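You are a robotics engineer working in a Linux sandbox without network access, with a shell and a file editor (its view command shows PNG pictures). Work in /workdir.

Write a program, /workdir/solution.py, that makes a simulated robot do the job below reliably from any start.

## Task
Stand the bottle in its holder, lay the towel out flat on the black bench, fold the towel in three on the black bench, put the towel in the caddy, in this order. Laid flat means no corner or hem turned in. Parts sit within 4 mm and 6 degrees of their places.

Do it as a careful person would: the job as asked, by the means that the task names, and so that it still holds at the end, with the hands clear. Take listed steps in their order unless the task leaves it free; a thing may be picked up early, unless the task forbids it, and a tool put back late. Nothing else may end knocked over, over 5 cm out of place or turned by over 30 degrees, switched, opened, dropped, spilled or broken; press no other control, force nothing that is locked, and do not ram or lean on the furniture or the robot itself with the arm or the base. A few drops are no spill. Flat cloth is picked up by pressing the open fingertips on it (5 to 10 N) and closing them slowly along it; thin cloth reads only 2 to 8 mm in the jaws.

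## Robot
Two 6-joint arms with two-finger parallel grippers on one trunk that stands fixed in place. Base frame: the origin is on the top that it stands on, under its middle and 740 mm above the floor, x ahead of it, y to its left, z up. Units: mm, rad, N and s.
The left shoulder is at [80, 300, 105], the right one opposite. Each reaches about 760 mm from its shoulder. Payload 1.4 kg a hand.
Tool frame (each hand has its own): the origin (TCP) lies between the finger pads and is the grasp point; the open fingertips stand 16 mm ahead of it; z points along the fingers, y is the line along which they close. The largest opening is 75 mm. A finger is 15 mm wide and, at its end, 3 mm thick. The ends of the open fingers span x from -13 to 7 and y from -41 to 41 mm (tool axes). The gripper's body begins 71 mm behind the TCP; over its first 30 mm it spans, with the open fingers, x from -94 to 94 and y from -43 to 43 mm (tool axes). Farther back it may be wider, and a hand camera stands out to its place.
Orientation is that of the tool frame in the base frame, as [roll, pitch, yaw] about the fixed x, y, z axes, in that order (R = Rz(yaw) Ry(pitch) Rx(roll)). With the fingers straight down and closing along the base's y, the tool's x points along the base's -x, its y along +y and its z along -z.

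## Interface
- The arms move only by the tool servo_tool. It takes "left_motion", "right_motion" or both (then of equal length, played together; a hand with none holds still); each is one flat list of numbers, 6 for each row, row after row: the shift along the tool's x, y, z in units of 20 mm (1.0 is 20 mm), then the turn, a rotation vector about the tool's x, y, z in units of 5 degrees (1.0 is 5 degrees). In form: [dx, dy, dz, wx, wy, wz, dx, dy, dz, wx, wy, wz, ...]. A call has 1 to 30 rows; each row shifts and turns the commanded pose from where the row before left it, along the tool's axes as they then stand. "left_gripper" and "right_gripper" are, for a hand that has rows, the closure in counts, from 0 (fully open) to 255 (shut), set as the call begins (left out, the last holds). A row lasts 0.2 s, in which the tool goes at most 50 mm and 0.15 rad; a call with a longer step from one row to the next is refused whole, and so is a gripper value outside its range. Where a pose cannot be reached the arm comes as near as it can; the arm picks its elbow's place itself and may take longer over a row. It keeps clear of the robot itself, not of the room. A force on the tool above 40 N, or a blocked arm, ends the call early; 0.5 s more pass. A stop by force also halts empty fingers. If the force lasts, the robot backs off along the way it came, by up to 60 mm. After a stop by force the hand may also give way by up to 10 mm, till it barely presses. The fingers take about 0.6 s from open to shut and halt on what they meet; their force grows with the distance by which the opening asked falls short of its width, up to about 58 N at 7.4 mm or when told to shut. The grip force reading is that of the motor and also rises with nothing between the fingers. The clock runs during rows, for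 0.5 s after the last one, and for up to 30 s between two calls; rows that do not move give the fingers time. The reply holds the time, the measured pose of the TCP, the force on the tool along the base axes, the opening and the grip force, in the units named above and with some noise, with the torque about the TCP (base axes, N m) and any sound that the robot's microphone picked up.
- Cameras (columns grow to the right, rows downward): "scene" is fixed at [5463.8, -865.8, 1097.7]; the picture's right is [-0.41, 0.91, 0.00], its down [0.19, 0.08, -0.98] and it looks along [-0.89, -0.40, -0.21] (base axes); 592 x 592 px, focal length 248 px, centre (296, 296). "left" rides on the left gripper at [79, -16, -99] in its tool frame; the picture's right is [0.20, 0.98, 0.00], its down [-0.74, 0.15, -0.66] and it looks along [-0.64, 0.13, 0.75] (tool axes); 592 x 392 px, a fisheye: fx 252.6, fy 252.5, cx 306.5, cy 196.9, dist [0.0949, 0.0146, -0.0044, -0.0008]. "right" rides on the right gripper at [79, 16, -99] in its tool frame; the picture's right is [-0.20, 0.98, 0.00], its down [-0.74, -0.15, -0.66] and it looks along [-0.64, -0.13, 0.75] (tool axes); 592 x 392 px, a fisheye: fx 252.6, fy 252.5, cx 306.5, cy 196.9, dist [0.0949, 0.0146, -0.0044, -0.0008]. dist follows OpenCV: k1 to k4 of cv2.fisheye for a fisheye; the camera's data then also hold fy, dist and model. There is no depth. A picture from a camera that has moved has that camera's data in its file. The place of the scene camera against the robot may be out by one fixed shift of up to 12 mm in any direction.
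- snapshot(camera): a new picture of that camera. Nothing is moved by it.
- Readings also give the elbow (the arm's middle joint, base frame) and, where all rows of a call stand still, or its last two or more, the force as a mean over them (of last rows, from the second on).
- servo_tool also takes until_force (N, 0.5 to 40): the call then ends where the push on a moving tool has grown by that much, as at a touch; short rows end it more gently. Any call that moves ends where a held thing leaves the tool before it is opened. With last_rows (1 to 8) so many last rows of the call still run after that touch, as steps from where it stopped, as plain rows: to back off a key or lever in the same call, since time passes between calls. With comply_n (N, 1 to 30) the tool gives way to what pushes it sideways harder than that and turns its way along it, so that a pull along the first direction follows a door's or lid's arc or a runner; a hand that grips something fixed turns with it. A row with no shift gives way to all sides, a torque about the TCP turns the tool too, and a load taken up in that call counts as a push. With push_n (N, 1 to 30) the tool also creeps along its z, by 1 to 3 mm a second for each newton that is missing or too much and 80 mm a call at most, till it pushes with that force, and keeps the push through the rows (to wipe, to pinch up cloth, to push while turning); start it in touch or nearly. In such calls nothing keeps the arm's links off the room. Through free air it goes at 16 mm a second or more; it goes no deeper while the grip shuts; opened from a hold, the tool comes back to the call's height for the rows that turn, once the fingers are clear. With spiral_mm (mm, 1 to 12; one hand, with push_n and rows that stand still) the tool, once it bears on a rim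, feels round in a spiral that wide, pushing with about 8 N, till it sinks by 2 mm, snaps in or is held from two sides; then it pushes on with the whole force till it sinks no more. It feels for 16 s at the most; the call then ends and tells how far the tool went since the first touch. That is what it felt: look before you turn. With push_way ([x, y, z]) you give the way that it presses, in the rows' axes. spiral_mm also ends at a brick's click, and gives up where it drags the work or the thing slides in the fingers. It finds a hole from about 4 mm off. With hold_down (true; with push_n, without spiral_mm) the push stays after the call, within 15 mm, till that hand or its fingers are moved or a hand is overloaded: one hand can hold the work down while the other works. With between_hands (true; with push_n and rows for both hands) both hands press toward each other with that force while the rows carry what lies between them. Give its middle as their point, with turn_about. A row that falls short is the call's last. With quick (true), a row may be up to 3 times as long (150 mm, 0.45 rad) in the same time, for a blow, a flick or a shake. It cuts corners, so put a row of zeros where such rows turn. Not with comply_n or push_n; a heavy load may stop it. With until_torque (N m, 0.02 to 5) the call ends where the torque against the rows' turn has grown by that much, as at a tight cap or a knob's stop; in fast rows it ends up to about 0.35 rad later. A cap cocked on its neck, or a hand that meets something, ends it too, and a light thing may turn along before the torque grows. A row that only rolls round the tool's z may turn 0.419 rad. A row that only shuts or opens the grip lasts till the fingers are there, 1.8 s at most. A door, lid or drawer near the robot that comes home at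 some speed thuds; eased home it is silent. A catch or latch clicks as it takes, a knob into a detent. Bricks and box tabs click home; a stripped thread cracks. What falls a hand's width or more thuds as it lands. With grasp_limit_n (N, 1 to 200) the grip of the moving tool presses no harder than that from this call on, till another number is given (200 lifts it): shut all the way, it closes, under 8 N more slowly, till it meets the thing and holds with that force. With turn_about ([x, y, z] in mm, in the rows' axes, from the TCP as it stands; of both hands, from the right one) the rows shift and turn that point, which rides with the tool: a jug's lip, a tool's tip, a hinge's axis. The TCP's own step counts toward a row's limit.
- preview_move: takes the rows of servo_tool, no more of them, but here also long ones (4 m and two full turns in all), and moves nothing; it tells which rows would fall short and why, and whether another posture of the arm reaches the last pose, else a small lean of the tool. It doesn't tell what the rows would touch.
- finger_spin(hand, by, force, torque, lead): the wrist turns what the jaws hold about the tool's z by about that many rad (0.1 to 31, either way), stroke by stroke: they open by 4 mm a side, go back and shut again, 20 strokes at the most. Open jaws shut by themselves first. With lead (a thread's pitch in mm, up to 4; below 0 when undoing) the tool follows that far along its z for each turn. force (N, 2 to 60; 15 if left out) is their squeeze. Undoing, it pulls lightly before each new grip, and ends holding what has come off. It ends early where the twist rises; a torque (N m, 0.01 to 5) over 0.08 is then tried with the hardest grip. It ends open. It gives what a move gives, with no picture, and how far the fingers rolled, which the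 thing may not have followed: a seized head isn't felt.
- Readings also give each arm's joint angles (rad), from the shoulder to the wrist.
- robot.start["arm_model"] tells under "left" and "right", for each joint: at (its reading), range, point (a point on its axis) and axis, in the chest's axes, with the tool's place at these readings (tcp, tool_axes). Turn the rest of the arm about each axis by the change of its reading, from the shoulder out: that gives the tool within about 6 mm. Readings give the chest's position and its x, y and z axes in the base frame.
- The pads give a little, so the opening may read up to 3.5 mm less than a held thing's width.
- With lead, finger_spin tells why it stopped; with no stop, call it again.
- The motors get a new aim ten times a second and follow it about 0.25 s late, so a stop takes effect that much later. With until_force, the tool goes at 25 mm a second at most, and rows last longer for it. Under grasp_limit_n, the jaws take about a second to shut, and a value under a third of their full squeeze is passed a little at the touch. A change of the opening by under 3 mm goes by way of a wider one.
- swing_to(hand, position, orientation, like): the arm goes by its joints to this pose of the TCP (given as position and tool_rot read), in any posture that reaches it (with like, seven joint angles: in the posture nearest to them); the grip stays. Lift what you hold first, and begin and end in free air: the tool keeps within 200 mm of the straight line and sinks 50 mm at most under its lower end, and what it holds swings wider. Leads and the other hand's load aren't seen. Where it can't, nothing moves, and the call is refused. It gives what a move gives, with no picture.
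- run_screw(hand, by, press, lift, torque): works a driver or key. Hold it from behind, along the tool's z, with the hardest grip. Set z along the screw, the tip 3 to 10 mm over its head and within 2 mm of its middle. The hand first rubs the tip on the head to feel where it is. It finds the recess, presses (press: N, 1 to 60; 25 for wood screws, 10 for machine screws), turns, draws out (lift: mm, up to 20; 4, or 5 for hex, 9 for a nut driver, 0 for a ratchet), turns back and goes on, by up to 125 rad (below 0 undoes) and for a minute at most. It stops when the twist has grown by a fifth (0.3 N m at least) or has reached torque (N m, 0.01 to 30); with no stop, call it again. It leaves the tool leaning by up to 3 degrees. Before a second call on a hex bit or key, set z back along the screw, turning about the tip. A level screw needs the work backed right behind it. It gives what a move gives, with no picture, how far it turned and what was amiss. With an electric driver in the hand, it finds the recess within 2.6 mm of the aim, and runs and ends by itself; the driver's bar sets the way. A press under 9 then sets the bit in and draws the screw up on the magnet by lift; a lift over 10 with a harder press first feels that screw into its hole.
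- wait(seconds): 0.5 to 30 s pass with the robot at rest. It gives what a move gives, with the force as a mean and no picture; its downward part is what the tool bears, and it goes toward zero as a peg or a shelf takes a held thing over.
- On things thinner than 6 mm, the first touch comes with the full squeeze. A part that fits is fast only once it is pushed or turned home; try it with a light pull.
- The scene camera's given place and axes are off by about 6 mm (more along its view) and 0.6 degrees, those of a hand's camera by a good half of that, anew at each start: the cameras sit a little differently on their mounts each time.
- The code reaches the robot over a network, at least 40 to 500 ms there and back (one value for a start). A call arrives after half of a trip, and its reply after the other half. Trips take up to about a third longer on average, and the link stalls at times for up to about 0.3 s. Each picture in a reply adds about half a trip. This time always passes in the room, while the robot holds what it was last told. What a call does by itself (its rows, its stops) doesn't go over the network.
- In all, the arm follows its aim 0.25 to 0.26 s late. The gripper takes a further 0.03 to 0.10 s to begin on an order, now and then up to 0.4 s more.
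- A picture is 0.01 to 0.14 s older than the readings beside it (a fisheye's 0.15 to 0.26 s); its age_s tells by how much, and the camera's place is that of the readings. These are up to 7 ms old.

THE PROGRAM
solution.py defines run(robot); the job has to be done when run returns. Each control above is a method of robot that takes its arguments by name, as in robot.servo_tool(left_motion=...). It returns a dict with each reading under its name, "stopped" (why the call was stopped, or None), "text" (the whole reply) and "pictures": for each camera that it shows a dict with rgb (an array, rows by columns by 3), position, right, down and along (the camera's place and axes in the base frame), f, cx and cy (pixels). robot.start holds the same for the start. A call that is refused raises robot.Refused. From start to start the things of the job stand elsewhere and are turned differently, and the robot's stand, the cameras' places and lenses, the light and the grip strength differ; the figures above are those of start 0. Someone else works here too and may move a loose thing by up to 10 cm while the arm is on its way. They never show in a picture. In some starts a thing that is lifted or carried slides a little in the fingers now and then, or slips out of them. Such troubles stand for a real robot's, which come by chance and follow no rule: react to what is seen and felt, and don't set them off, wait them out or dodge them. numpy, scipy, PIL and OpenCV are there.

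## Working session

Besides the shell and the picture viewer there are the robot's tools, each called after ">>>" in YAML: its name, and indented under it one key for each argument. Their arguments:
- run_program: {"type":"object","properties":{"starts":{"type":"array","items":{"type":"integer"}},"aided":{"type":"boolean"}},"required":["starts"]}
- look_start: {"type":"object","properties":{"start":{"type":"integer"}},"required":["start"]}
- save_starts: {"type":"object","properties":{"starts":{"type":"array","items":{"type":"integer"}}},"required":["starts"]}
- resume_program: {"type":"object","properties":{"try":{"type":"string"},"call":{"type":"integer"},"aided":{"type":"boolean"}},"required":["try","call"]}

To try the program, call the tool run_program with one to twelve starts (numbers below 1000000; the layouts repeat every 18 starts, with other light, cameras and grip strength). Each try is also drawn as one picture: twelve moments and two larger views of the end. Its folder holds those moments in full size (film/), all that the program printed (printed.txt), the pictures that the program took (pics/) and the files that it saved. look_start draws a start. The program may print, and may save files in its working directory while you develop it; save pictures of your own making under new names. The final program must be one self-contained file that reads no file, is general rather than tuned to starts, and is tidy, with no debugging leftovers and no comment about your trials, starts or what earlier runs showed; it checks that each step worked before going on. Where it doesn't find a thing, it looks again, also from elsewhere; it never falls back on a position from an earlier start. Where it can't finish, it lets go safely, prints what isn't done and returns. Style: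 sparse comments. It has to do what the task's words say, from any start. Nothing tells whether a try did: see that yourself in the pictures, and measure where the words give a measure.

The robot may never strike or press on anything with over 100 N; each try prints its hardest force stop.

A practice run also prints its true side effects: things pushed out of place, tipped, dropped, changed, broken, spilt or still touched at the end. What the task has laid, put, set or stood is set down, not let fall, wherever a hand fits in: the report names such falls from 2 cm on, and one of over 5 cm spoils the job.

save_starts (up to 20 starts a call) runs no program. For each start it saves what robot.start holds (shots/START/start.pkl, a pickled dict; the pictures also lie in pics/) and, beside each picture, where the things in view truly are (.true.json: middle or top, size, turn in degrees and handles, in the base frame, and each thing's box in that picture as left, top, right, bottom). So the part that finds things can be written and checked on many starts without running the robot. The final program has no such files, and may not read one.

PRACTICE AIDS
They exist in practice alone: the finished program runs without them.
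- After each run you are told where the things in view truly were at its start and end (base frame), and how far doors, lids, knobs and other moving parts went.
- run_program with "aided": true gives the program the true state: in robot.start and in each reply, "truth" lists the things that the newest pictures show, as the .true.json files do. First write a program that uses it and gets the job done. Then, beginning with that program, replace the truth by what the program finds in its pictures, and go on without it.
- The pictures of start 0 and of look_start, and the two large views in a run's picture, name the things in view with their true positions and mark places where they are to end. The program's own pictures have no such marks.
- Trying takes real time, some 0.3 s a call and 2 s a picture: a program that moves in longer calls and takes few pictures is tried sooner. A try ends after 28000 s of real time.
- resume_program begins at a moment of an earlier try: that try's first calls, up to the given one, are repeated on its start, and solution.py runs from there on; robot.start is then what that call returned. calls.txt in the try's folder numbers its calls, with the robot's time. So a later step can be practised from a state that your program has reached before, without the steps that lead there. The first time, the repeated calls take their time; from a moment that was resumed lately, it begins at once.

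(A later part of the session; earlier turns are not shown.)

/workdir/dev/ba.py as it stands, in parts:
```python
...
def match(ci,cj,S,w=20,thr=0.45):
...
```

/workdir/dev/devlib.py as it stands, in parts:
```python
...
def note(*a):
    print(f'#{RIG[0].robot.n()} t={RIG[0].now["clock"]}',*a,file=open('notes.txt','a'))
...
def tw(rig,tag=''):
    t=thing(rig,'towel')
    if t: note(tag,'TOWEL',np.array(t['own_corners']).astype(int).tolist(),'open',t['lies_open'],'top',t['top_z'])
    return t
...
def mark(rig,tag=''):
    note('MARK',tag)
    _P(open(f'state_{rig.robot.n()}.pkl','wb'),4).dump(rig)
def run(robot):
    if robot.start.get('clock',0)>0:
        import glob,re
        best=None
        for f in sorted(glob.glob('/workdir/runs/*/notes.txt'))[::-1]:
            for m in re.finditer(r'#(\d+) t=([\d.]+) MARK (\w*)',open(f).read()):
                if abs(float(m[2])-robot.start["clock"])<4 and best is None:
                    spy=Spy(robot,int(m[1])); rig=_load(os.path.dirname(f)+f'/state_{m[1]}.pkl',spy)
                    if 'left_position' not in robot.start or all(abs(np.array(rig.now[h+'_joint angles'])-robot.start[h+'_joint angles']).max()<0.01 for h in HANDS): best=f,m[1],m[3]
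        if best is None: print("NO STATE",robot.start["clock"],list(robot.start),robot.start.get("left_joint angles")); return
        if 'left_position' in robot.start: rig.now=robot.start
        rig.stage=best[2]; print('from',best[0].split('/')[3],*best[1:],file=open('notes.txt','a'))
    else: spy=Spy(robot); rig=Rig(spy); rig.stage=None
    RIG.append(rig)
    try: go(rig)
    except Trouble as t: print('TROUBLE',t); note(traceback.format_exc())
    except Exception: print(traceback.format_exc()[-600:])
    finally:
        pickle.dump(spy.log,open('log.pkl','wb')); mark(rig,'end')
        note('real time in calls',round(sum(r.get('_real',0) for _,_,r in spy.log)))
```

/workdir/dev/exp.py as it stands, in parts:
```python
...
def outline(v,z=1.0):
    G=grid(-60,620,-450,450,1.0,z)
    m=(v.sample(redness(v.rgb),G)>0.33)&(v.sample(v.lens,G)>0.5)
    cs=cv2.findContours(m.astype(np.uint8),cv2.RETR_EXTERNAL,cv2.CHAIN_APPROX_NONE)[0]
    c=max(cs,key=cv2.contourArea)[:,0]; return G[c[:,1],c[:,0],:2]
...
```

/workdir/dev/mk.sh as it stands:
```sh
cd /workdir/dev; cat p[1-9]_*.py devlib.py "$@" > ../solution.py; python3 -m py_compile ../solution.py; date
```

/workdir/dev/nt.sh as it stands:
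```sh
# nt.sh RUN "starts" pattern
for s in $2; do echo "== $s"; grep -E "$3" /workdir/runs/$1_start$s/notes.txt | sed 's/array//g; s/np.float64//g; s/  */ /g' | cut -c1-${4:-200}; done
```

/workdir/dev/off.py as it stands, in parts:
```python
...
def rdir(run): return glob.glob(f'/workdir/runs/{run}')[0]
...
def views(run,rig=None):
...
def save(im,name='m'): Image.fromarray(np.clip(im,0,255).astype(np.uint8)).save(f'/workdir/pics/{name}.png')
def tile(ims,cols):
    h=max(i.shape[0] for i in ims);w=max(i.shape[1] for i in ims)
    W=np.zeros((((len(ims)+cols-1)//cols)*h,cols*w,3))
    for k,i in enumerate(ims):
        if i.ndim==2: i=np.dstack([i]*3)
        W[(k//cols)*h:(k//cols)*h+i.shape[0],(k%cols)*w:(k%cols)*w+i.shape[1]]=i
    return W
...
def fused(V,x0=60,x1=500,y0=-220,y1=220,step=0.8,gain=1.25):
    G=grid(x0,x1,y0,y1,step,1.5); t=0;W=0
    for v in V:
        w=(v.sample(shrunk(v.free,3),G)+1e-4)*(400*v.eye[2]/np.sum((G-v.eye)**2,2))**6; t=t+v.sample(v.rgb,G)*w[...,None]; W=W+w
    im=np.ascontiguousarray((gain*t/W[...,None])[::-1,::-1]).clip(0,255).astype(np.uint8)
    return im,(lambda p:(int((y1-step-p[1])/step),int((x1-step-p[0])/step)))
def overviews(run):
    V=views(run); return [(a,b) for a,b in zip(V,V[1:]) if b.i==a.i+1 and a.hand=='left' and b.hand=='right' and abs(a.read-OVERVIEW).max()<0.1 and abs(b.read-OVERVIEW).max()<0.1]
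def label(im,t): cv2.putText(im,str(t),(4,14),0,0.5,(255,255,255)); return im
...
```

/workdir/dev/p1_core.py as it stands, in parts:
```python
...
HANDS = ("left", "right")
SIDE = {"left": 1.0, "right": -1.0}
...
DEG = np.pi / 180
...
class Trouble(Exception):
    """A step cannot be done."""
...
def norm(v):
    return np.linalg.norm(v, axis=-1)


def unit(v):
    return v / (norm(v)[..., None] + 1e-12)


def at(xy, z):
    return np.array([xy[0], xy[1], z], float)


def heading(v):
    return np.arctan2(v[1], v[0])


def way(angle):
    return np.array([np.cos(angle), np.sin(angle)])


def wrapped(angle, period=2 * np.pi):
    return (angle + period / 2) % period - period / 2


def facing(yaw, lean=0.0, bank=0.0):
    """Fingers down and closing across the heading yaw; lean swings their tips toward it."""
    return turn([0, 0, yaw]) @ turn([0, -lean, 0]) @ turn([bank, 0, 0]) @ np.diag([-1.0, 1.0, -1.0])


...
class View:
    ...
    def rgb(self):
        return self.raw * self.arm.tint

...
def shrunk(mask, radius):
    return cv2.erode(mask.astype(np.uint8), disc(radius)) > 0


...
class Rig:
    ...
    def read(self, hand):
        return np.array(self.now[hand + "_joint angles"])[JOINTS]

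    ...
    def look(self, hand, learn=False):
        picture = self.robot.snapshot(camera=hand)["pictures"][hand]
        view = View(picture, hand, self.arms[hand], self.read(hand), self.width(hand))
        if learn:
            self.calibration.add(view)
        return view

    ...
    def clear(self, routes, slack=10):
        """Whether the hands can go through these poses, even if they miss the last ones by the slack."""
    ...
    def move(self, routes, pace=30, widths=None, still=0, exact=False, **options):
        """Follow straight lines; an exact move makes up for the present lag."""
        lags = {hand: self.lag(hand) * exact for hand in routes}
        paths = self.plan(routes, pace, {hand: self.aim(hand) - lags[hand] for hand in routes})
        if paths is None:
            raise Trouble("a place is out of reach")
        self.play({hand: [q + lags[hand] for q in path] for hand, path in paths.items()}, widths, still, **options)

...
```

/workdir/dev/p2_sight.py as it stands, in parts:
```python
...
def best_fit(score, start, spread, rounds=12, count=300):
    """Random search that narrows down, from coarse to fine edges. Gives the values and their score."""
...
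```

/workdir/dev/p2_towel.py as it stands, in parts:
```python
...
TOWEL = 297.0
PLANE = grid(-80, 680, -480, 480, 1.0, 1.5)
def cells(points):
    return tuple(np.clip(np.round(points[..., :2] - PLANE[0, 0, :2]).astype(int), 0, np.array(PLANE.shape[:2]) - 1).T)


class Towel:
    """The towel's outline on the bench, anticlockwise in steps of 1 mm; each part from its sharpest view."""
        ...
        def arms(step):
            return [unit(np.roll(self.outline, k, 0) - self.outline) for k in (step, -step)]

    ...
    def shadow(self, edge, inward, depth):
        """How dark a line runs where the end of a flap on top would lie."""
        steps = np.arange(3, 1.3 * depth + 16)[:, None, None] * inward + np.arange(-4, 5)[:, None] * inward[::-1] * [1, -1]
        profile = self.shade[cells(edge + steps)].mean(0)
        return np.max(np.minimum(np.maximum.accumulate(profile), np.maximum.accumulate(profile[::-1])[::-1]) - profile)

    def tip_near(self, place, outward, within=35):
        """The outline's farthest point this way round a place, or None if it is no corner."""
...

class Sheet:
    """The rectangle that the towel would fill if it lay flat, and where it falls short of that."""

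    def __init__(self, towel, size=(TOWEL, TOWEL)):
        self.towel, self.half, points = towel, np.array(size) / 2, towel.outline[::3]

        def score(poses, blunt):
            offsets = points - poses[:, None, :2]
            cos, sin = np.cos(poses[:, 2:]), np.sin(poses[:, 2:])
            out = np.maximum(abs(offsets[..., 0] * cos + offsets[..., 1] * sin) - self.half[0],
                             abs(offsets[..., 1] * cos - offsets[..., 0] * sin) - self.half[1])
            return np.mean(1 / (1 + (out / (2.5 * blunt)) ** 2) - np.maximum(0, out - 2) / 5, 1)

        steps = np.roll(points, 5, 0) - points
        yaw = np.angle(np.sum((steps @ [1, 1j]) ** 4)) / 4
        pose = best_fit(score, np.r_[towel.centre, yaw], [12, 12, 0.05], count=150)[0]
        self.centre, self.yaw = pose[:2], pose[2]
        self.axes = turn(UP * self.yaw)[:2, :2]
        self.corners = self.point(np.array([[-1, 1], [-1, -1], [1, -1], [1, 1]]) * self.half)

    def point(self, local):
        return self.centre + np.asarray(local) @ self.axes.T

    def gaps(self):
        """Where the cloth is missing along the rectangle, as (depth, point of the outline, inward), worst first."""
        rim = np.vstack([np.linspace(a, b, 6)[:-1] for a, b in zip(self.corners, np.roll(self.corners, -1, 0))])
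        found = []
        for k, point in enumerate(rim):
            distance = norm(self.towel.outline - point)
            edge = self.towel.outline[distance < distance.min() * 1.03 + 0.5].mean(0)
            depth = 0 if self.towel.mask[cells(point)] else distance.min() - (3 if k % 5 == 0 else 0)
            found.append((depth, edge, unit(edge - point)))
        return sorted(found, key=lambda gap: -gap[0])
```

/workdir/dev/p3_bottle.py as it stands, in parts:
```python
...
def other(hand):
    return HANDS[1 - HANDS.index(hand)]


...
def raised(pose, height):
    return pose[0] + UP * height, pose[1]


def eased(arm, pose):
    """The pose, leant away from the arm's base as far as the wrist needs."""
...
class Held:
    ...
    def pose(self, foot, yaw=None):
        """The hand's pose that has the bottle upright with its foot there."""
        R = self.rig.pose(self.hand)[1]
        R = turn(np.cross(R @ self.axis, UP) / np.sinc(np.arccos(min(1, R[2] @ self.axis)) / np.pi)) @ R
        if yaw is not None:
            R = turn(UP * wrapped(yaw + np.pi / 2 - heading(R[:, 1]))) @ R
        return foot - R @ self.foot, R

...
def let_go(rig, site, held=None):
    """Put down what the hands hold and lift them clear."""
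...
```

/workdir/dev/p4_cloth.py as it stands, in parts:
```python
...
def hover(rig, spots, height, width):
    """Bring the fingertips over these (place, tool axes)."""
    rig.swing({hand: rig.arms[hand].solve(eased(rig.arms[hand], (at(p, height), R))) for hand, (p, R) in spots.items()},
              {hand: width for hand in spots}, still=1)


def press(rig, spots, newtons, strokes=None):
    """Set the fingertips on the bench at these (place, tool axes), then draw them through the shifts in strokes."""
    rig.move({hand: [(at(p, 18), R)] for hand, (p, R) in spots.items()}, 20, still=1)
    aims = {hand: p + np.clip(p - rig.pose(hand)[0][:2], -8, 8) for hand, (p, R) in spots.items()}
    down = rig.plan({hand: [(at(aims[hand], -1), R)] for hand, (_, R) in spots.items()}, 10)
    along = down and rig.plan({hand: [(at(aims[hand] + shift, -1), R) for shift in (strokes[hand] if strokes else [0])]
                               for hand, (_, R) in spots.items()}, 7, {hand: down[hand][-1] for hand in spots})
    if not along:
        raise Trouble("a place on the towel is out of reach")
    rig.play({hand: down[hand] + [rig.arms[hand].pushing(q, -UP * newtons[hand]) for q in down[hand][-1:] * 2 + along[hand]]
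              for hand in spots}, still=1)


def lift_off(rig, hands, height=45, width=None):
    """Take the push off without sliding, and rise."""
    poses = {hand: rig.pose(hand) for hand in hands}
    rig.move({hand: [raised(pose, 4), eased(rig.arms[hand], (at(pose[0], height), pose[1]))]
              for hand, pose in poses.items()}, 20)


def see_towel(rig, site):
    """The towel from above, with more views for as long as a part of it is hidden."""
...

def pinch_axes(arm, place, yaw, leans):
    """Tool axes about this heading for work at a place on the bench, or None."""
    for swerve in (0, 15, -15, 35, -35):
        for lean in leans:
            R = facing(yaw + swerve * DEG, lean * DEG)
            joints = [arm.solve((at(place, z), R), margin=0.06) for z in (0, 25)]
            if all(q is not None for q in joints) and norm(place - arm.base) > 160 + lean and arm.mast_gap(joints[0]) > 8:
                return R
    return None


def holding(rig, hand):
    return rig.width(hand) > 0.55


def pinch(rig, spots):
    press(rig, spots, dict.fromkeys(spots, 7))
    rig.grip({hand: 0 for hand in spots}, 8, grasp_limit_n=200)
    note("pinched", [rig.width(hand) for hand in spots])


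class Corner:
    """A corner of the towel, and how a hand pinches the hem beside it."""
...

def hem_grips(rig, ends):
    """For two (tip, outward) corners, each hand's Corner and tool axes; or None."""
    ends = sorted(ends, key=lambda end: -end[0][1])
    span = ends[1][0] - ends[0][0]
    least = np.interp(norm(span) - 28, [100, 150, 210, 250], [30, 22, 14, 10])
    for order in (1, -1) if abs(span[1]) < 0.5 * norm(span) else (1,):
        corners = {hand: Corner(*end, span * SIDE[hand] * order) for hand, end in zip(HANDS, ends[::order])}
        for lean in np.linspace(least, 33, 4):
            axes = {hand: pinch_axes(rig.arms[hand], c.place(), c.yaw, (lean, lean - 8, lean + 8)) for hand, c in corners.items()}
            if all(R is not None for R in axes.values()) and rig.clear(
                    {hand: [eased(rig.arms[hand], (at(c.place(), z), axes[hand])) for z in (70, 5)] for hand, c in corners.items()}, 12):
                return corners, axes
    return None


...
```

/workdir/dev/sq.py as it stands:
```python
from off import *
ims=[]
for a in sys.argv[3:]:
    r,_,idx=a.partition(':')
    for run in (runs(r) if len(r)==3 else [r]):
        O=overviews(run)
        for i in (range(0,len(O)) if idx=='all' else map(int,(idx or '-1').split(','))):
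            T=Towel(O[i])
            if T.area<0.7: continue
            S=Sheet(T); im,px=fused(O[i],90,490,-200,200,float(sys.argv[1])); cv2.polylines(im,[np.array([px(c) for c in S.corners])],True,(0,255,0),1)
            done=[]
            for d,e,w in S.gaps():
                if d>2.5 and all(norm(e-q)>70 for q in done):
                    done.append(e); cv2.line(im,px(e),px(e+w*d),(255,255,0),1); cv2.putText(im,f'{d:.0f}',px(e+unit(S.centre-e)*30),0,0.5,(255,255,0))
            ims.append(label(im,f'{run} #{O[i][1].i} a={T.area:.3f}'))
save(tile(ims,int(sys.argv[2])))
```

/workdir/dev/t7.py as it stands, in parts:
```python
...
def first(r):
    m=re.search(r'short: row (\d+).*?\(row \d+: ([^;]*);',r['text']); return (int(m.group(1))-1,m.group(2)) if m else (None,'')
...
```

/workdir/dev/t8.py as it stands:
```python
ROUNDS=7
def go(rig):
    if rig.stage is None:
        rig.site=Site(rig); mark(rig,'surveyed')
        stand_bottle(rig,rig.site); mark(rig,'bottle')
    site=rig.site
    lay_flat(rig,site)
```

>>> run_program:
  starts: [0,1,2,3,4,8,10,13,15,16]
  aided: true

```text
start 0: the program ran to its end; ended at 204 s after 115 calls; force stops 0; side effects: none; picture: runs/042_start0/film.png
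truly, at the start (base frame, mm): towel middle [386.0, -12.0, 12.0], its own corners [[404.0, -58.0, 2.0], [459.0, -6.0, 1.0], [274.0, 15.0, 1.0], [295.0, -132.0, 1.0]], 36% lying open; black bench top [175.0, 300.0, 0.0], turned 90.0 degrees; caddy top [315.0, 600.0, 4.0], turned 90.0 degrees; caddy middle [315.0, 630.0, 21.0], turned 90.0 degrees
truly, at the end (base frame, mm): towel middle [298.0, 0.0, 2.0], its own corners [[414.0, -151.0, 1.0], [413.0, 146.0, 5.0], [153.0, 141.0, 8.0], [151.0, -139.0, 1.0]], 93% lying open; black bench top [175.0, 300.0, 0.0], turned 90.0 degrees; caddy top [315.0, 600.0, 4.0], turned 90.0 degrees

start 1: the program ran to its end; ended at 172 s after 103 calls; force stops 0; side effects: none; picture: runs/042_start1/film.png
truly, at the start (base frame, mm): lens cleaner bottle middle [81.0, -135.0, 53.0], turned 73.0 degrees; towel middle [292.0, -38.0, 18.0], its own corners [[319.0, -73.0, 4.0], [369.0, -13.0, 1.0], [189.0, 4.0, 1.0], [198.0, -153.0, 1.0]], 30% lying open; caddy top [265.0, 500.0, 4.0], turned 90.0 degrees; caddy middle [265.0, 530.0, 21.0], turned 90.0 degrees
truly, at the end (base frame, mm): lens cleaner bottle middle [304.0, 608.0, 57.0], turned -172.0 degrees; towel middle [277.0, 24.0, 2.0], its own corners [[416.0, -130.0, 1.0], [422.0, 162.0, 1.0], [140.0, 145.0, 1.0], [129.0, -114.0, 1.0]], 97% lying open; black bench top [125.0, 200.0, 0.0], turned 90.0 degrees; caddy top [265.0, 499.0, 4.0], turned 90.0 degrees; caddy middle [265.0, 530.0, 21.0], turned 90.0 degrees
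TROUBLE the towel slipped out of the fingers

start 2: the program ran to its end; ended at 145 s after 83 calls; force stops 0; side effects: none; picture: runs/042_start2/film.png
truly, at the start (base frame, mm): lens cleaner bottle middle [423.0, 70.0, 53.0], turned 75.0 degrees; towel middle [119.0, -116.0, 14.0], its own corners [[84.0, -51.0, 1.0], [49.0, -119.0, 1.0], [236.0, -140.0, 1.0], [206.0, -3.0, 1.0]], 35% lying open; black bench top [275.0, -300.0, 0.0], turned -90.0 degrees; caddy top [135.0, -600.0, 4.0], turned -90.0 degrees; caddy middle [135.0, -630.0, 21.0], turned -90.0 degrees
truly, at the end (base frame, mm): lens cleaner bottle middle [95.0, -708.0, 57.0], turned -58.0 degrees; towel middle [285.0, -33.0, 2.0], its own corners [[446.0, 100.0, 1.0], [407.0, -180.0, 9.0], [128.0, -160.0, 15.0], [164.0, 124.0, 16.0]], 97% lying open; caddy top [135.0, -599.0, 4.0], turned -90.0 degrees
TROUBLE the towel slipped out of the fingers

start 3: the program ran to its end; ended at 135 s after 78 calls; force stops 0; side effects: none; picture: runs/042_start3/film.png
truly, at the start (base frame, mm): towel middle [292.0, -21.0, 15.0], its own corners [[326.0, -70.0, 3.0], [370.0, -13.0, 1.0], [182.0, 22.0, 1.0], [166.0, -104.0, 1.0]], 35% lying open; black bench top [75.0, 250.0, 0.0], turned 90.0 degrees; caddy top [215.0, 550.0, 4.0], turned 90.0 degrees; caddy middle [215.0, 580.0, 21.0], turned 90.0 degrees
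truly, at the end (base frame, mm): towel middle [292.0, -21.0, 15.0], its own corners [[326.0, -70.0, 3.0], [370.0, -13.0, 1.0], [182.0, 22.0, 1.0], [166.0, -104.0, 1.0]], 35% lying open; black bench top [75.0, 250.0, 0.0], turned 90.0 degrees; caddy top [215.0, 549.0, 4.0], turned 90.0 degrees
TROUBLE a place is out of reach

start 4: the program ran to its end; ended at 173 s after 80 calls; force stops 0; side effects: care towel is still touched; picture: runs/042_start4/film.png
truly, at the start (base frame, mm): lens cleaner bottle middle [220.0, -204.0, 53.0], turned -42.0 degrees; towel middle [311.0, 50.0, 12.0], its own corners [[397.0, -31.0, 1.0], [381.0, 57.0, 1.0], [199.0, 90.0, 1.0], [199.0, -56.0, 1.0]], 40% lying open; black bench top [175.0, 250.0, 0.0], turned 90.0 degrees; caddy top [315.0, 550.0, 4.0], turned 90.0 degrees; caddy middle [315.0, 580.0, 21.0], turned 90.0 degrees
truly, at the end (base frame, mm): lens cleaner bottle middle [354.0, 658.0, 57.0], turned 77.0 degrees; towel middle [300.0, 26.0, 6.0], its own corners [[447.0, -122.0, 1.0], [381.0, 145.0, 65.0], [198.0, 101.0, 1.0], [158.0, -115.0, 1.0]], 84% lying open; black bench top [175.0, 250.0, 0.0], turned 90.0 degrees
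TROUBLE the towel slipped out of the fingers

start 8: the program ran to its end; ended at 143 s after 84 calls; force stops 0; side effects: none; picture: runs/042_start8/film.png
truly, at the start (base frame, mm): towel middle [210.0, 61.0, 14.0], its own corners [[244.0, 12.0, 9.0], [291.0, 69.0, 1.0], [102.0, 110.0, 1.0], [118.0, -50.0, 1.0]], 35% lying open; black bench top [125.0, 300.0, 0.0], turned 90.0 degrees; caddy top [265.0, 600.0, 4.0], turned 90.0 degrees; caddy middle [265.0, 630.0, 21.0], turned 90.0 degrees
truly, at the end (base frame, mm): towel middle [210.0, 61.0, 14.0], its own corners [[244.0, 12.0, 9.0], [291.0, 69.0, 1.0], [102.0, 110.0, 1.0], [118.0, -50.0, 1.0]], 35% lying open; black bench top [125.0, 300.0, 0.0], turned 90.0 degrees; caddy top [265.0, 599.0, 4.0], turned 90.0 degrees
TROUBLE no grips

start 10: the program ran to its end; ended at 241 s after 115 calls; force stops 0; side effects: none; picture: runs/042_start10/film.png
truly, at the start (base frame, mm): towel middle [262.0, 47.0, 19.0], its own corners [[283.0, 6.0, 5.0], [338.0, 62.0, 1.0], [159.0, 78.0, 1.0], [157.0, -60.0, 1.0]], 33% lying open; black bench top [125.0, 300.0, 0.0], turned 90.0 degrees; caddy top [265.0, 600.0, 4.0], turned 90.0 degrees; caddy middle [265.0, 630.0, 21.0], turned 90.0 degrees
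truly, at the end (base frame, mm): towel middle [257.0, -4.0, 2.0], its own corners [[408.0, -150.0, 7.0], [390.0, 136.0, 1.0], [103.0, 135.0, 2.0], [120.0, -147.0, 9.0]], 97% lying open; black bench top [125.0, 300.0, 0.0], turned 90.0 degrees; caddy top [265.0, 600.0, 4.0], turned 90.0 degrees

start 13: the program ran to its end; ended at 168 s after 80 calls; force stops 0; side effects: care towel is still touched; picture: runs/042_start13/film.png
truly, at the start (base frame, mm): towel middle [373.0, 45.0, 13.0], its own corners [[397.0, -24.0, 1.0], [461.0, 27.0, 1.0], [272.0, 104.0, 1.0], [260.0, -50.0, 1.0]], 38% lying open; black bench top [175.0, 300.0, 0.0], turned 90.0 degrees; caddy top [315.0, 600.0, 4.0], turned 90.0 degrees; caddy middle [315.0, 630.0, 21.0], turned 90.0 degrees
truly, at the end (base frame, mm): towel middle [312.0, 27.0, 14.0], its own corners [[475.0, -93.0, 1.0], [383.0, 140.0, 87.0], [177.0, 75.0, 1.0], [185.0, -109.0, 4.0]], 74% lying open; black bench top [175.0, 300.0, 0.0], turned 90.0 degrees; caddy top [315.0, 600.0, 4.0], turned 90.0 degrees
TROUBLE the towel slipped out of the fingers

start 15: the program ran to its end; ended at 249 s after 113 calls; force stops 0; side effects: none; picture: runs/042_start15/film.png
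truly, at the start (base frame, mm): lens cleaner bottle middle [230.0, -159.0, 53.0], turned -171.0 degrees; towel middle [292.0, -13.0, 14.0], its own corners [[322.0, -58.0, 8.0], [373.0, -3.0, 1.0], [187.0, 24.0, 1.0], [182.0, -121.0, 1.0]], 37% lying open; black bench top [125.0, 300.0, 0.0], turned 90.0 degrees; caddy top [265.0, 600.0, 4.0], turned 90.0 degrees; caddy middle [265.0, 630.0, 21.0], turned 90.0 degrees
truly, at the end (base frame, mm): towel middle [298.0, -4.0, 2.0], its own corners [[421.0, -152.0, 1.0], [416.0, 138.0, 8.0], [151.0, 140.0, 8.0], [155.0, -154.0, 1.0]], 94% lying open; black bench top [125.0, 300.0, 0.0], turned 90.0 degrees; caddy top [265.0, 600.0, 4.0], turned 90.0 degrees

start 16: the program ran to its end; ended at 218 s after 106 calls; force stops 0; side effects: care towel is still touched; picture: runs/042_start16/film.png
truly, at the start (base frame, mm): towel middle [335.0, 38.0, 15.0], its own corners [[373.0, 24.0, 4.0], [407.0, 93.0, 1.0], [232.0, 58.0, 1.0], [259.0, -45.0, 1.0]], 32% lying open; black bench top [125.0, 300.0, 0.0], turned 90.0 degrees; caddy top [265.0, 600.0, 4.0], turned 90.0 degrees; caddy middle [265.0, 630.0, 21.0], turned 90.0 degrees
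truly, at the end (base frame, mm): towel middle [253.0, 14.0, 10.0], its own corners [[192.0, 73.0, 5.0], [373.0, 141.0, 79.0], [386.0, -142.0, 1.0], [161.0, -108.0, 8.0]], 80% lying open; black bench top [125.0, 300.0, 0.0], turned 90.0 degrees; caddy top [265.0, 600.0, 4.0], turned 90.0 degrees
TROUBLE the towel slipped out of the fingers
```

```bash
cd /workdir/dev; sh nt.sh 042 "0 1 2 3 4 8 10 13 15 16" "VARIANT|pinched \[|short|stopped" 110 | sed 's/#[0-9]* t=[0-9.]* //; s/VARIANT /V/; s/pinched//' | tr '\n' ' ' | sed 's/== /\n/g';  python3 sq.py 1.5 6 042:all
```

```text
0 V0  [2.5, 2.2] V0  [2.2, 1.9] V1  [1.7, 2.1] 
1 V0  [2.8, 2.1] V1  [0.0, 0.1]  k=(k+1)%4; note('VARIANT',k); spread2(rig,site,ends,*VAR[k]) 
2 V0  [1.8, 2.9] V3  [0.0, 0.0]  k=(k+1)%4; note('VARIANT',k); spread2(rig,site,ends,*VAR[k]) 
3 V0  note('VARIANT',0); spread2(rig,site,[(towel.outline[i],o) for _,i,o in ends],8,40,0) 
4 V0  [2.5, 2.0] V3  [1.8, 0.1]  k=(k+1)%4; note('VARIANT',k); spread2(rig,site,ends,*VAR[k]) 
8 V0  note('VARIANT',0); spread2(rig,site,[(towel.outline[i],o) for _,i,o in ends],8,40,0) 
10 V0  [2.1, 1.5] V3  [2.0, 1.4] V0  [2.0, 2.0] 
13 V0  [2.4, 2.0] V1  [2.9, 0.0]  k=(k+1)%4; note('VARIANT',k); spread2(rig,site,ends,*VAR[k]) 
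15 V0  [2.5, 2.0] V0  [1.9, 2.2] V1  [1.4, 1.7] 
16 V0  [2.6, 2.4] V1  [1.6, 0.0]  k=(k+1)%4; note('VARIANT',k); spread2(rig,site,ends,*VAR[k]) 
```

View /workdir/pics/m.png

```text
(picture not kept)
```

```bash
cd /workdir/dev; cat > s8.py <<'EOF'
from off import *
ims=[]
for s in (0,10,15):
    V=views(f'042_start{s}')
    R=[v for v in V if 12<v.width<34 and v.arm.pose(v.q)[0][2]<30]
    for v in R: ims.append(label(np.ascontiguousarray(np.clip(cv2.resize(v.rgb[70:250,206:406],None,fx=1.33,fy=1.33)*1.3,0,255).astype(np.uint8)),f'{s} #{v.i} {v.hand} z={v.arm.pose(v.q)[0][2]:.0f}'))
save(tile(ims,6))
EOF
python3 s8.py; sh nt.sh 042 "0 10 15" "hanging|laid TOW|look TOW" 130; sh nt.sh 042 "3" "line|Trouble" 130
```

```text
== 0
#66 t=113.3 hanging TOWEL [[495, -95, 48], [489, 162, 67], [515, 100, 304], [517, -111, 312]] open 0.1 top 329.0
#67 t=118.6 laid TOWEL [[448, -120, 1], [432, 170, 1], [172, 93, 1], [179, -116, 6]] open 0.87 top 28.0
#75 t=129.7 look TOWEL [[448, -120, 1], [433, 169, 1], [177, 94, 1], [165, -116, 2]] open 0.93 top 23.0
#86 t=150.3 hanging TOWEL [[518, -134, 309], [512, 159, 311], [518, 135, 46], [513, -132, 53]] open 0.1 top 327.0
#87 t=155.7 laid TOWEL [[180, -141, 7], [178, 154, 7], [441, 158, 8], [438, -133, 15]] open 0.91 top 20.0
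#95 t=166.6 look TOWEL [[167, -141, 16], [168, 152, 15], [441, 158, 8], [438, -133, 15]] open 0.96 top 16.0
#106 t=187.4 hanging TOWEL [[494, -136, 43], [483, 156, 58], [506, 155, 321], [508, -133, 326]] open 0.13 top 326.0
#107 t=192.7 laid TOWEL [[414, -151, 1], [413, 146, 4], [180, 142, 20], [180, -134, 26]] open 0.85 top 26.0
#115 t=203.7 look TOWEL [[414, -151, 1], [413, 146, 5], [153, 141, 8], [151, -139, 1]] open 0.93 top 11.0
== 10
#64 t=131.9 hanging TOWEL [[445, -81, 51], [493, 126, 65], [469, 90, 306], [482, -113, 312]] open 0.11 top 329.0
#65 t=137.5 laid TOWEL [[414, -119, 1], [399, 163, 1], [149, 85, 1], [147, -114, 8]] open 0.84 top 29.0
#73 t=150.4 look TOWEL [[414, -119, 1], [399, 163, 1], [149, 87, 1], [130, -111, 9]] open 0.87 top 28.0
#85 t=176.0 hanging TOWEL [[479, -138, 322], [482, 143, 311], [468, 128, 28], [434, -137, 54]] open 0.1 top 327.0
#86 t=181.4 laid TOWEL [[178, -138, 17], [181, 138, 6], [462, 131, 10], [432, -156, 6]] open 0.92 top 17.0
#94 t=194.7 look TOWEL [[147, -133, 2], [178, 138, 8], [462, 131, 10], [432, -156, 6]] open 0.97 top 12.0
#106 t=221.0 hanging TOWEL [[464, -152, 54], [452, 122, 58], [475, 145, 320], [474, -132, 328]] open 0.15 top 328.0
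#107 t=226.6 laid TOWEL [[408, -150, 7], [390, 136, 1], [144, 137, 18], [148, -131, 27]] open 0.9 top 27.0
#115 t=239.4 look TOWEL [[408, -150, 7], [390, 136, 1], [103, 135, 2], [120, -147, 9]] open 0.97 top 11.0
== 15
#62 t=132.9 hanging TOWEL [[457, -99, 46], [469, 146, 59], [478, 88, 291], [486, -118, 310]] open 0.09 top 329.0
#63 t=138.6 laid TOWEL [[437, -121, 1], [414, 166, 1], [166, 95, 1], [169, -125, 4]] open 0.87 top 21.0
#71 t=156.2 look TOWEL [[438, -121, 1], [416, 164, 1], [179, 92, 1], [151, -128, 2]] open 0.94 top 22.0
#83 t=183.2 hanging TOWEL [[502, -136, 319], [480, 146, 308], [487, 116, 31], [505, -156, 63]] open 0.11 top 334.0
#84 t=188.8 laid TOWEL [[169, -150, 4], [162, 134, 11], [425, 153, 3], [426, -136, 15]] open 0.92 top 22.0
#92 t=202.2 look TOWEL [[156, -149, 17], [143, 134, 9], [425, 153, 3], [427, -136, 15]] open 0.98 top 17.0
#104 t=229.3 hanging TOWEL [[492, -157, 51], [438, 120, 43], [478, 153, 311], [490, -143, 330]] open 0.11 top 334.0
#105 t=234.9 laid TOWEL [[421, -152, 1], [416, 138, 8], [162, 142, 10], [173, -153, 18]] open 0.91 top 18.0
#113 t=248.1 look TOWEL [[421, -152, 1], [416, 138, 8], [151, 140, 8], [155, -154, 1]] open 0.94 top 12.0
== 3
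 File "solution.py", line 1475, in run
 File "solution.py", line 1519, in go
 note('VARIANT',0); spread2(rig,site,[(towel.outline[i],o) for _,i,o in ends],8,40,0)
 File "solution.py", line 1484, in spread2
 File "solution.py", line 1266, in hem_grips
 File "solution.py", line 942, in eased
 raise Trouble("a place is out of reach")
<run_path>.Trouble: a place is out of reach
```

View /workdir/pics/m.png

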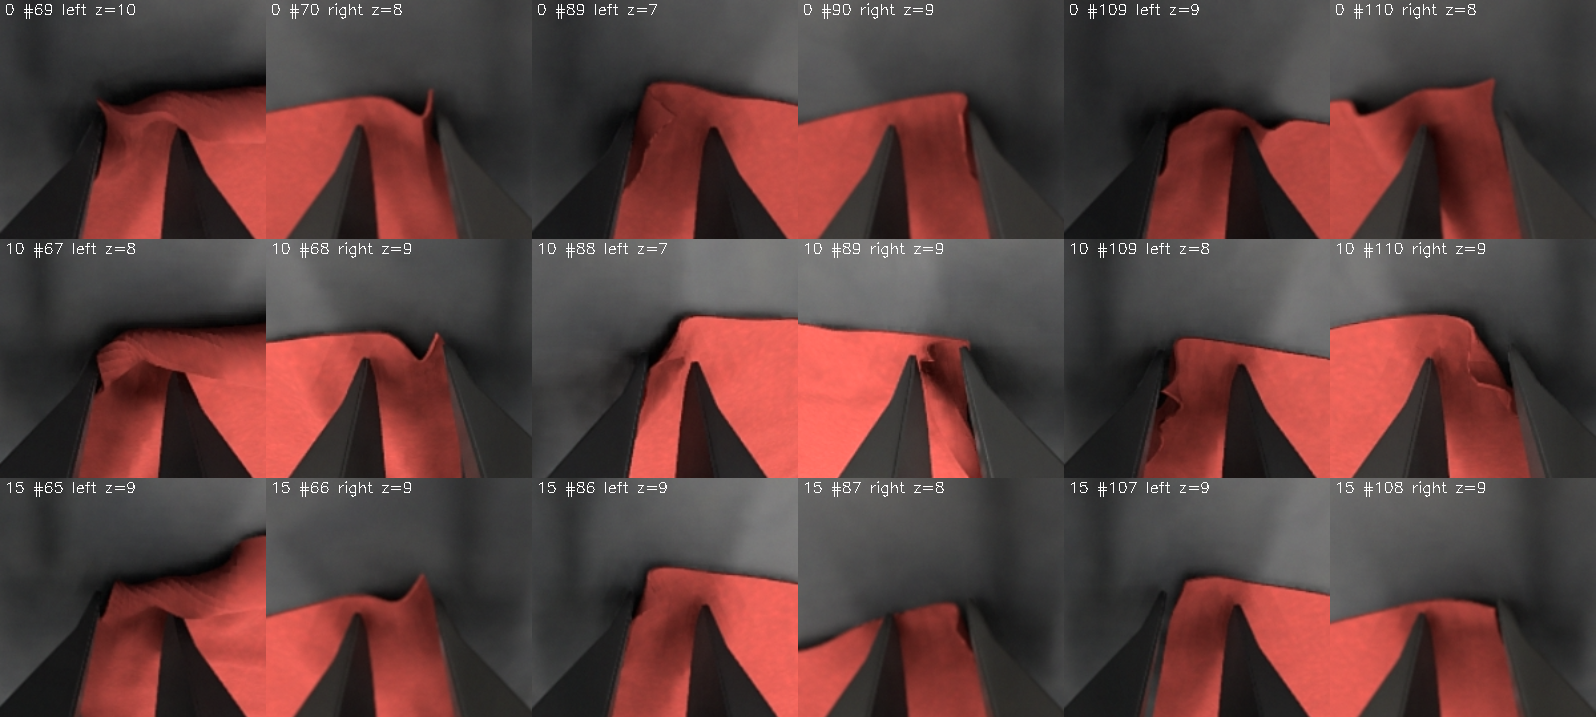

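```bash
cd /workdir/dev; python3 - <<'EOF'
s=open('p2_towel.py').read()
s=s[:s.index("class Sheet:")]+'''class Sheet:
    """The rectangle, a little skewed if need be, that the towel would fill if it lay flat."""

    def __init__(self, towel, size=(TOWEL, TOWEL)):
        self.towel, self.half, points = towel, np.array(size) / 2, towel.outline[::3]

        def score(poses, blunt):
            (x, y), yaw, skew = np.moveaxis(points - poses[:, None, :2], 2, 0), poses[:, 2:3], poses[:, 3:]
            out = np.maximum(abs(x * np.cos(yaw) + y * np.sin(yaw)) - self.half[0],
                             abs(y * np.cos(yaw + skew) - x * np.sin(yaw + skew)) - self.half[1])
            return np.mean(1 / (1 + (out / (2.5 * blunt)) ** 2) - np.maximum(0, out - 2) / 5 - 8 * skew ** 2, 1)

        steps = np.roll(points, 5, 0) - points
        yaw = np.angle(np.sum((steps @ [1, 1j]) ** 4)) / 4
        pose = best_fit(score, np.r_[towel.centre, yaw, 0], [12, 12, 0.05, 0.03], count=180)[0]
        self.centre, self.yaw, self.skew = pose[:2], pose[2], pose[3]
        self.axes = np.array([way(self.yaw + self.skew), way(self.yaw + np.pi / 2)])
        self.corners = self.point(np.array([[-1, 1], [-1, -1], [1, -1], [1, 1]]) * self.half)

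    def point(self, local):
        return self.centre + np.asarray(local) @ self.axes

    def local(self, point):
        return (point - self.centre) @ np.linalg.inv(self.axes)

    def gap(self, point):
        """How far the cloth falls short of a point, the outline's nearest point, and the way to it."""
        distance = norm(self.towel.outline - point)
        edge = self.towel.outline[distance < distance.min() * 1.03 + 0.5].mean(0)
        blunt = 3 if norm(self.corners - point).min() < 1 else 0
        return 0 if self.towel.mask[cells(point)] else distance.min() - blunt, edge, unit(edge - point)

    def gaps(self):
        """The gaps all round, worst first."""
        rim = np.vstack([np.linspace(a, b, 5)[:-1] for a, b in zip(self.corners, np.roll(self.corners, -1, 0))])
        return sorted(map(self.gap, rim), key=lambda gap: -gap[0])

    def tip(self, k):
        """The towel's corner nearest to the rectangle's, and its outward direction."""
        outward = unit(self.corners[k] - self.centre)
        reach = self.towel.outline @ outward
        return self.towel.outline[reach > reach.max() - 1.5].mean(0), outward
'''
open('p2_towel.py','w').write(s)

s=open('p4_cloth.py').read()
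head=s[:s.index("def hem_grips")]
new='''def approachable(rig, spots, height, slack):
    """Whether the hands can come down on these (place, tool axes) from a height."""
    try:
        return rig.clear({hand: [eased(rig.arms[hand], (at(p, height), R)), (at(p, 5), R)]
                          for hand, (p, R) in spots.items()}, slack)
    except Trouble:
        return False


def hem_grips(rig, ends):
    """For two (tip, outward) corners, each hand's Corner and tool axes; or None."""
    ends = sorted(ends, key=lambda end: -end[0][1])
    span = ends[1][0] - ends[0][0]
    if abs(span[1]) < 0.45 * norm(span):
        return None
    corners = {hand: Corner(*end, span * SIDE[hand]) for hand, end in zip(HANDS, ends)}
    least = np.interp(norm(span) - 28, [100, 150, 210, 265], [29, 22, 14, 7])
    for more in ((0, 0), (6, 6), (-6, 12), (12, -6), (12, 12), (20, 20)):
        axes = {hand: pinch_axes(rig.arms[hand], corners[hand].place(), corners[hand].yaw, min(33, least + extra))
                for hand, extra in zip(HANDS, more)}
        if all(R is not None for R in axes.values()):
            if approachable(rig, {hand: (corners[hand].place(), axes[hand]) for hand in HANDS}, 70, 8):
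                return corners, axes
    return None


def take_hem(rig, corners, axes):
    """Pinch a hem at both ends, after a close look at each."""
    hover(rig, {hand: (corners[hand].place(), axes[hand]) for hand in HANDS}, 70, 40)
    for hand, corner in corners.items():
        tip = Towel([rig.look(hand)]).tip_near(corner.tip, corner.outward)
        note("corner", hand, corner.tip, tip)
        if tip is None:
            raise Trouble("the towel's corner is not where it was")
        corner.tip = tip
    pinch(rig, {hand: (corners[hand].place(), axes[hand]) for hand in HANDS})
    if not all(holding(rig, hand) for hand in HANDS):
        raise Trouble("the fingers did not pick up the towel")


def pair(x, half, z, lean=12.0, y=0.0):
    """Both hands' poses on a hem that runs across the bench."""
    return {hand: (np.array([x, y + SIDE[hand] * half, z]), facing(-SIDE[hand] * 90 * DEG, lean * DEG)) for hand in HANDS}


def move_pair(rig, poses, pace=30, still=0):
    rig.move({hand: [eased(rig.arms[hand], pose[hand]) for pose in poses] for hand in HANDS}, pace, still=still)
    if not all(holding(rig, hand) for hand in HANDS):
        raise Trouble("the towel slipped out of the fingers")


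def spread(rig, site, grips):
    """Hang the towel taut from one hem and lay it down, trailing toward the robot."""
    take_hem(rig, *grips)
    tips = np.array([rig.pose(hand)[0] for hand in HANDS])
    x, reached = np.clip(tips[:, 0].mean(), 240, 380), min(norm(tips[0] - tips[1]) / 2, 130)
    move_pair(rig, [{hand: raised(rig.pose(hand), 25) for hand in HANDS},
                    pair(x, reached, 70, np.interp(reached, [60, 110], [32, 18]))], 20)
    for half in [half for half in (103, 118, 133, 148) if half > reached + 5]:
        move_pair(rig, [pair(x, half, 70, 18)], 10, still=2)
        reached = (rig.pose("left")[0][1] - rig.pose("right")[0][1]) / 2
        if reached < half - 8:
            break
    half, near = reached + 4, np.clip(site.front - 320, 150, 185)
    lean, far = np.interp(half, [80, 100, 135], [26, 18, 7]), min(near + 345, site.front + 15)
    move_pair(rig, [pair((x + far) / 2, half, 190, lean + 5), pair(far, half, 315, lean)], still=2)
    path = ((0.85, 0, 262), (0.6, 0, 200), (0.32, 0, 100), (0.1, 4, 22), (0, 7, 8))
    move_pair(rig, [pair(near + (far - near) * t, half - slack, z, lean) for t, slack, z in path], 24, still=1)
    tw(rig, 'laid'); mark(rig, 'laid')
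    rig.grip({hand: 36 for hand in HANDS})
    lift_off(rig, HANDS, 60)


def within_reach(rig, hand, place):
    for centre, room in ((rig.arms[hand].base, 175), (0, 125)):
        place = centre + unit(place - centre) * max(room, norm(place - centre))
    return place


def touch(rig, strokes, newtons):
    """Draw shut fingers over the towel, each hand from one place to another. Tells whether the arms had room for it."""
    starts, ends = {}, {}
    for hand, places in strokes.items():
        arm, places = rig.arms[hand], np.array([within_reach(rig, hand, place) for place in places])
        apart = np.array(strokes.get(other(hand), 3 * places - 2 * arm.base)) - places
        radial = heading(places[0] - arm.base)
        yaw = radial + np.clip(wrapped(heading(apart[0]) - radial), -1, 1)
        lean = np.clip(norm(places - arm.base).min() - 170, 3, np.interp(norm(apart).min(), [130, 270], [28, 10]))
        R = eased(arm, (at(max(places, key=lambda p: norm(p - arm.base)), 18), facing(yaw, lean * DEG)))[1]
        starts[hand], ends[hand] = ((p - R[:2, 0] * min(5, lean / 2), R) for p in places)
    if not (approachable(rig, starts, 50, 6) and approachable(rig, ends, 20, 3)):
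        return False
    hover(rig, starts, 50, 0)
    press(rig, starts, newtons, {hand: ends[hand][0] - starts[hand][0] for hand in strokes})
    note("stroked", {hand: (np.array(strokes[hand]).round().astype(int).tolist(), rig.pose(hand)[0]) for hand in strokes})
    lift_off(rig, strokes)
    return True


def hands_for(place):
    return HANDS if place[1] > 0 else HANDS[::-1]


def wipe_out(rig, sheet, depth, edge, inward):
    """Wipe a raised or turned-over edge outward, along the weave, while the other hand holds the towel."""
    parts = sheet.axes @ inward
    k = int(abs(parts[1]) > 2 * abs(parts[0]))
    into = sheet.axes[k] * np.sign(parts[k])
    line = np.clip(sheet.local(edge), 11 - sheet.half, sheet.half - 11)
    line[k] = -np.sign(parts[k]) * sheet.half[k]
    rim = sheet.point(line)
    start = rim + into * max((edge + inward * (depth - 6) - rim) @ into, 28)
    aside = -sheet.axes[1 - k] * np.sign(line[1 - k])
    for offset in (0, 40, 80):
        for distance in (230, 270):
            held = rim + into * distance + aside * offset
            for hand in hands_for(start - held + 0.5 * start):
                if touch(rig, {hand: [start, rim - into * 16], other(hand): [held, held]}, {hand: 1.5, other(hand): 6}):
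                    return
    raise Trouble("an edge of the towel is out of reach")


def nudge(rig, edge, inward):
    """Push a corner inward, so that a tip beneath it springs out."""
    for hand in hands_for(edge):
        if touch(rig, {hand: [edge + 4 * inward, edge + 36 * inward]}, {hand: 3}):
            return
    raise Trouble("a corner of the towel is out of reach")


def slide(rig, sheet, centre):
    """Slide the towel to lie square at this place."""
    for ahead in (60 * unit(centre - sheet.centre)[0], 0, 60):
        grips = {hand: np.array([ahead, SIDE[hand] * 110]) for hand in HANDS}
        strokes = {hand: [sheet.point(grip), centre + grip + 4 * unit(centre + grip - sheet.point(grip))]
                   for hand, grip in grips.items()}
        if touch(rig, strokes, dict.fromkeys(HANDS, 2)):
            return
    drag(rig, sheet.towel, centre)


def drag(rig, towel, centre):
    """Draw the towel by its leading side toward this place."""
    points = PLANE[shrunk(towel.mask, 22)][::50, :2]
    for ahead in (60, 0, -60):
        start = points[np.argmin(norm(points - towel.centre - unit(centre - towel.centre) * ahead))]
        for hand in hands_for(start):
            if touch(rig, {hand: [start, start + centre - towel.centre]}, {hand: 2}):
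                return
    raise Trouble("the towel is out of reach")


def misplaced(rig, site, sheet):
    room = min(norm(corner - rig.arms[hand].base) for hand, corner in zip(HANDS, sheet.corners))
    return room < 165 or abs(sheet.yaw) > 7 * DEG or abs(sheet.centre[1]) > 45 or sheet.corners[:, 0].max() > min(site.front - 6, 500)


def spread_again(rig, site, sheet):
    """Lay a mostly open towel anew, from its far hem unless only the near one is sound."""
    near, far = (max(sheet.gap(sheet.corners[k])[0] for k in ends) for ends in ((0, 1), (2, 3)))
    for ends in ((0, 1), (2, 3))[::1 if far > 25 and near < 15 else -1]:
        grips = hem_grips(rig, [sheet.tip(k) for k in ends])
        if grips:
            return spread(rig, site, grips)
    raise Trouble("no hem of the towel is within reach")


def open_out(rig, site, towel, home):
    """Lay a crumpled towel out from the best hem, or bring it where the hands have room."""
    hems = towel.hems()[:8]
    for quality, *ends in hems:
        if quality < 0.5 * hems[0][0] and norm(towel.centre - home) > 40:
            break
        grips = hem_grips(rig, [(towel.outline[i], outward) for _, i, outward in ends])
        if grips:
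            return spread(rig, site, grips)
    note("drag", towel.centre, home)
    drag(rig, towel, home)


def lay_flat(rig, site):
    home = np.array([min(site.front - TOWEL / 2 - 16, 315), 0])
    treated = []

    def tries(depth, edge, _):
        return sum(norm(edge - sheet.centre - place) < 45 and depth > 0.75 * before for place, before in treated)

    for _ in range(ROUNDS):
        towel = see_towel(rig, site)
        sheet = Sheet(towel)
        gaps = [gap for gap in sheet.gaps() if gap[0] > (6 if tries(*gap) < 3 else 11)]
        tw(rig, 'look'); mark(rig, 'look')
        try:
            if towel.area < 0.72:
                treated = []
                note("ACT open")
                open_out(rig, site, towel, home)
            elif misplaced(rig, site, sheet):
                note("ACT slide", sheet.centre, round(sheet.yaw / DEG), home)
                slide(rig, sheet, home)
            elif not gaps:
                return sheet
            else:
                depth, edge, inward = gaps[0]
                on_top, failed = towel.shadow(edge, inward, depth) > 0.15, tries(*gaps[0])
                treated.append((edge - sheet.centre, depth))
                if failed >= (3 if depth < 14 else 2 if on_top else 1 if depth < 35 else 0):
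                    treated = []
                    note("ACT again", round(depth))
                    spread_again(rig, site, sheet)
                elif failed == 1 and not on_top:
                    note("ACT nudge", round(depth), edge)
                    nudge(rig, edge, inward)
                else:
                    note("ACT wipe", round(depth), edge)
                    wipe_out(rig, sheet, depth, edge, inward)
        except Trouble as trouble:
            print("towel:", trouble)
            let_go(rig, site)
    raise Trouble("the towel does not lie flat")
'''
s=head+new
s=s.replace('''[(at(aims[hand] + shift, -1), R) for shift in (strokes[hand] if strokes else [0])]''','''[(at(aims[hand] + (strokes[hand] if strokes else 0), -1), R)]''').replace("then draw them through the shifts in strokes","then draw them along it by the strokes")
s=s.replace("def pinch_axes(arm, place, yaw, leans):","def pinch_axes(arm, place, yaw, lean):").replace("""        for lean in leans:
            R = facing(yaw + swerve * DEG, lean * DEG)""","""        for leant in (lean, min(33, lean + 10), max(3, lean - 7)):
            R = facing(yaw + swerve * DEG, leant * DEG)""").replace("> 160 + lean and","> 160 + leant and")
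open('p4_cloth.py','w').write(s)
EOF
sed -i 's/ROUNDS=7/ROUNDS=12/' t8.py; sh mk.sh t8.py
cat > seq.py <<'EOF'
# seq.py step cols RUN_startN ... : every look with the action that followed
from off import *
import re
ims=[]
for run in sys.argv[3:]:
    run,_,rng=run.partition(':'); txt=open(rdir(run)+'/notes.txt').read(); off=int(re.match(r'from \S+ (\d+)',txt)[1]) if txt.startswith('from') else 0
    acts={int(m[1]):m[2] for m in re.finditer(r'#(\d+) t=\S+ ACT (.*)',txt)}
    O=overviews(run); O=[o for o in O if o[1].i+off>=min(acts)]
    for o in eval(f'O[{rng or ":"}]'):
        T=Towel(o); im,px=fused(o,90,490,-200,200,float(sys.argv[1]))
        if T.area>0.7 and 'fold' not in acts.get(o[1].i+off,''):
            S=Sheet(T); cv2.polylines(im,[np.array([px(c) for c in S.corners])],True,(0,200,0),1); done=[]
            for d,e,w in S.gaps():
                if d>4 and all(norm(e-q)>70 for q in done): done.append(e); cv2.putText(im,f'{d:.0f}',px(e+unit(S.centre-e)*35),0,0.45,(255,255,0))
        ims.append(label(im,f"{run.split('start')[1]} #{o[1].i+off} "+' '.join(acts.get(o[1].i+off,'').split()[:2])))
save(tile(ims,int(sys.argv[2])))
EOF
cat > acts.sh <<'EOF'
for d in $(ls -d /workdir/runs/$1_start* | sort -t t -k3 -n); do echo "${d##*start}: $(grep -E 'ACT|look TOWEL|DONE' $d/notes.txt | sed -E 's/.*TOWEL.*open 0?\.?([0-9.]+) top.*/(\1)/; s/.*ACT ([a-z]+) ?([0-9]*).*/\1\2/; s/.*DONE/DONE/' | tr '\n' ' ')"; done
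EOF
```

```text
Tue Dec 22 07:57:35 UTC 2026
```

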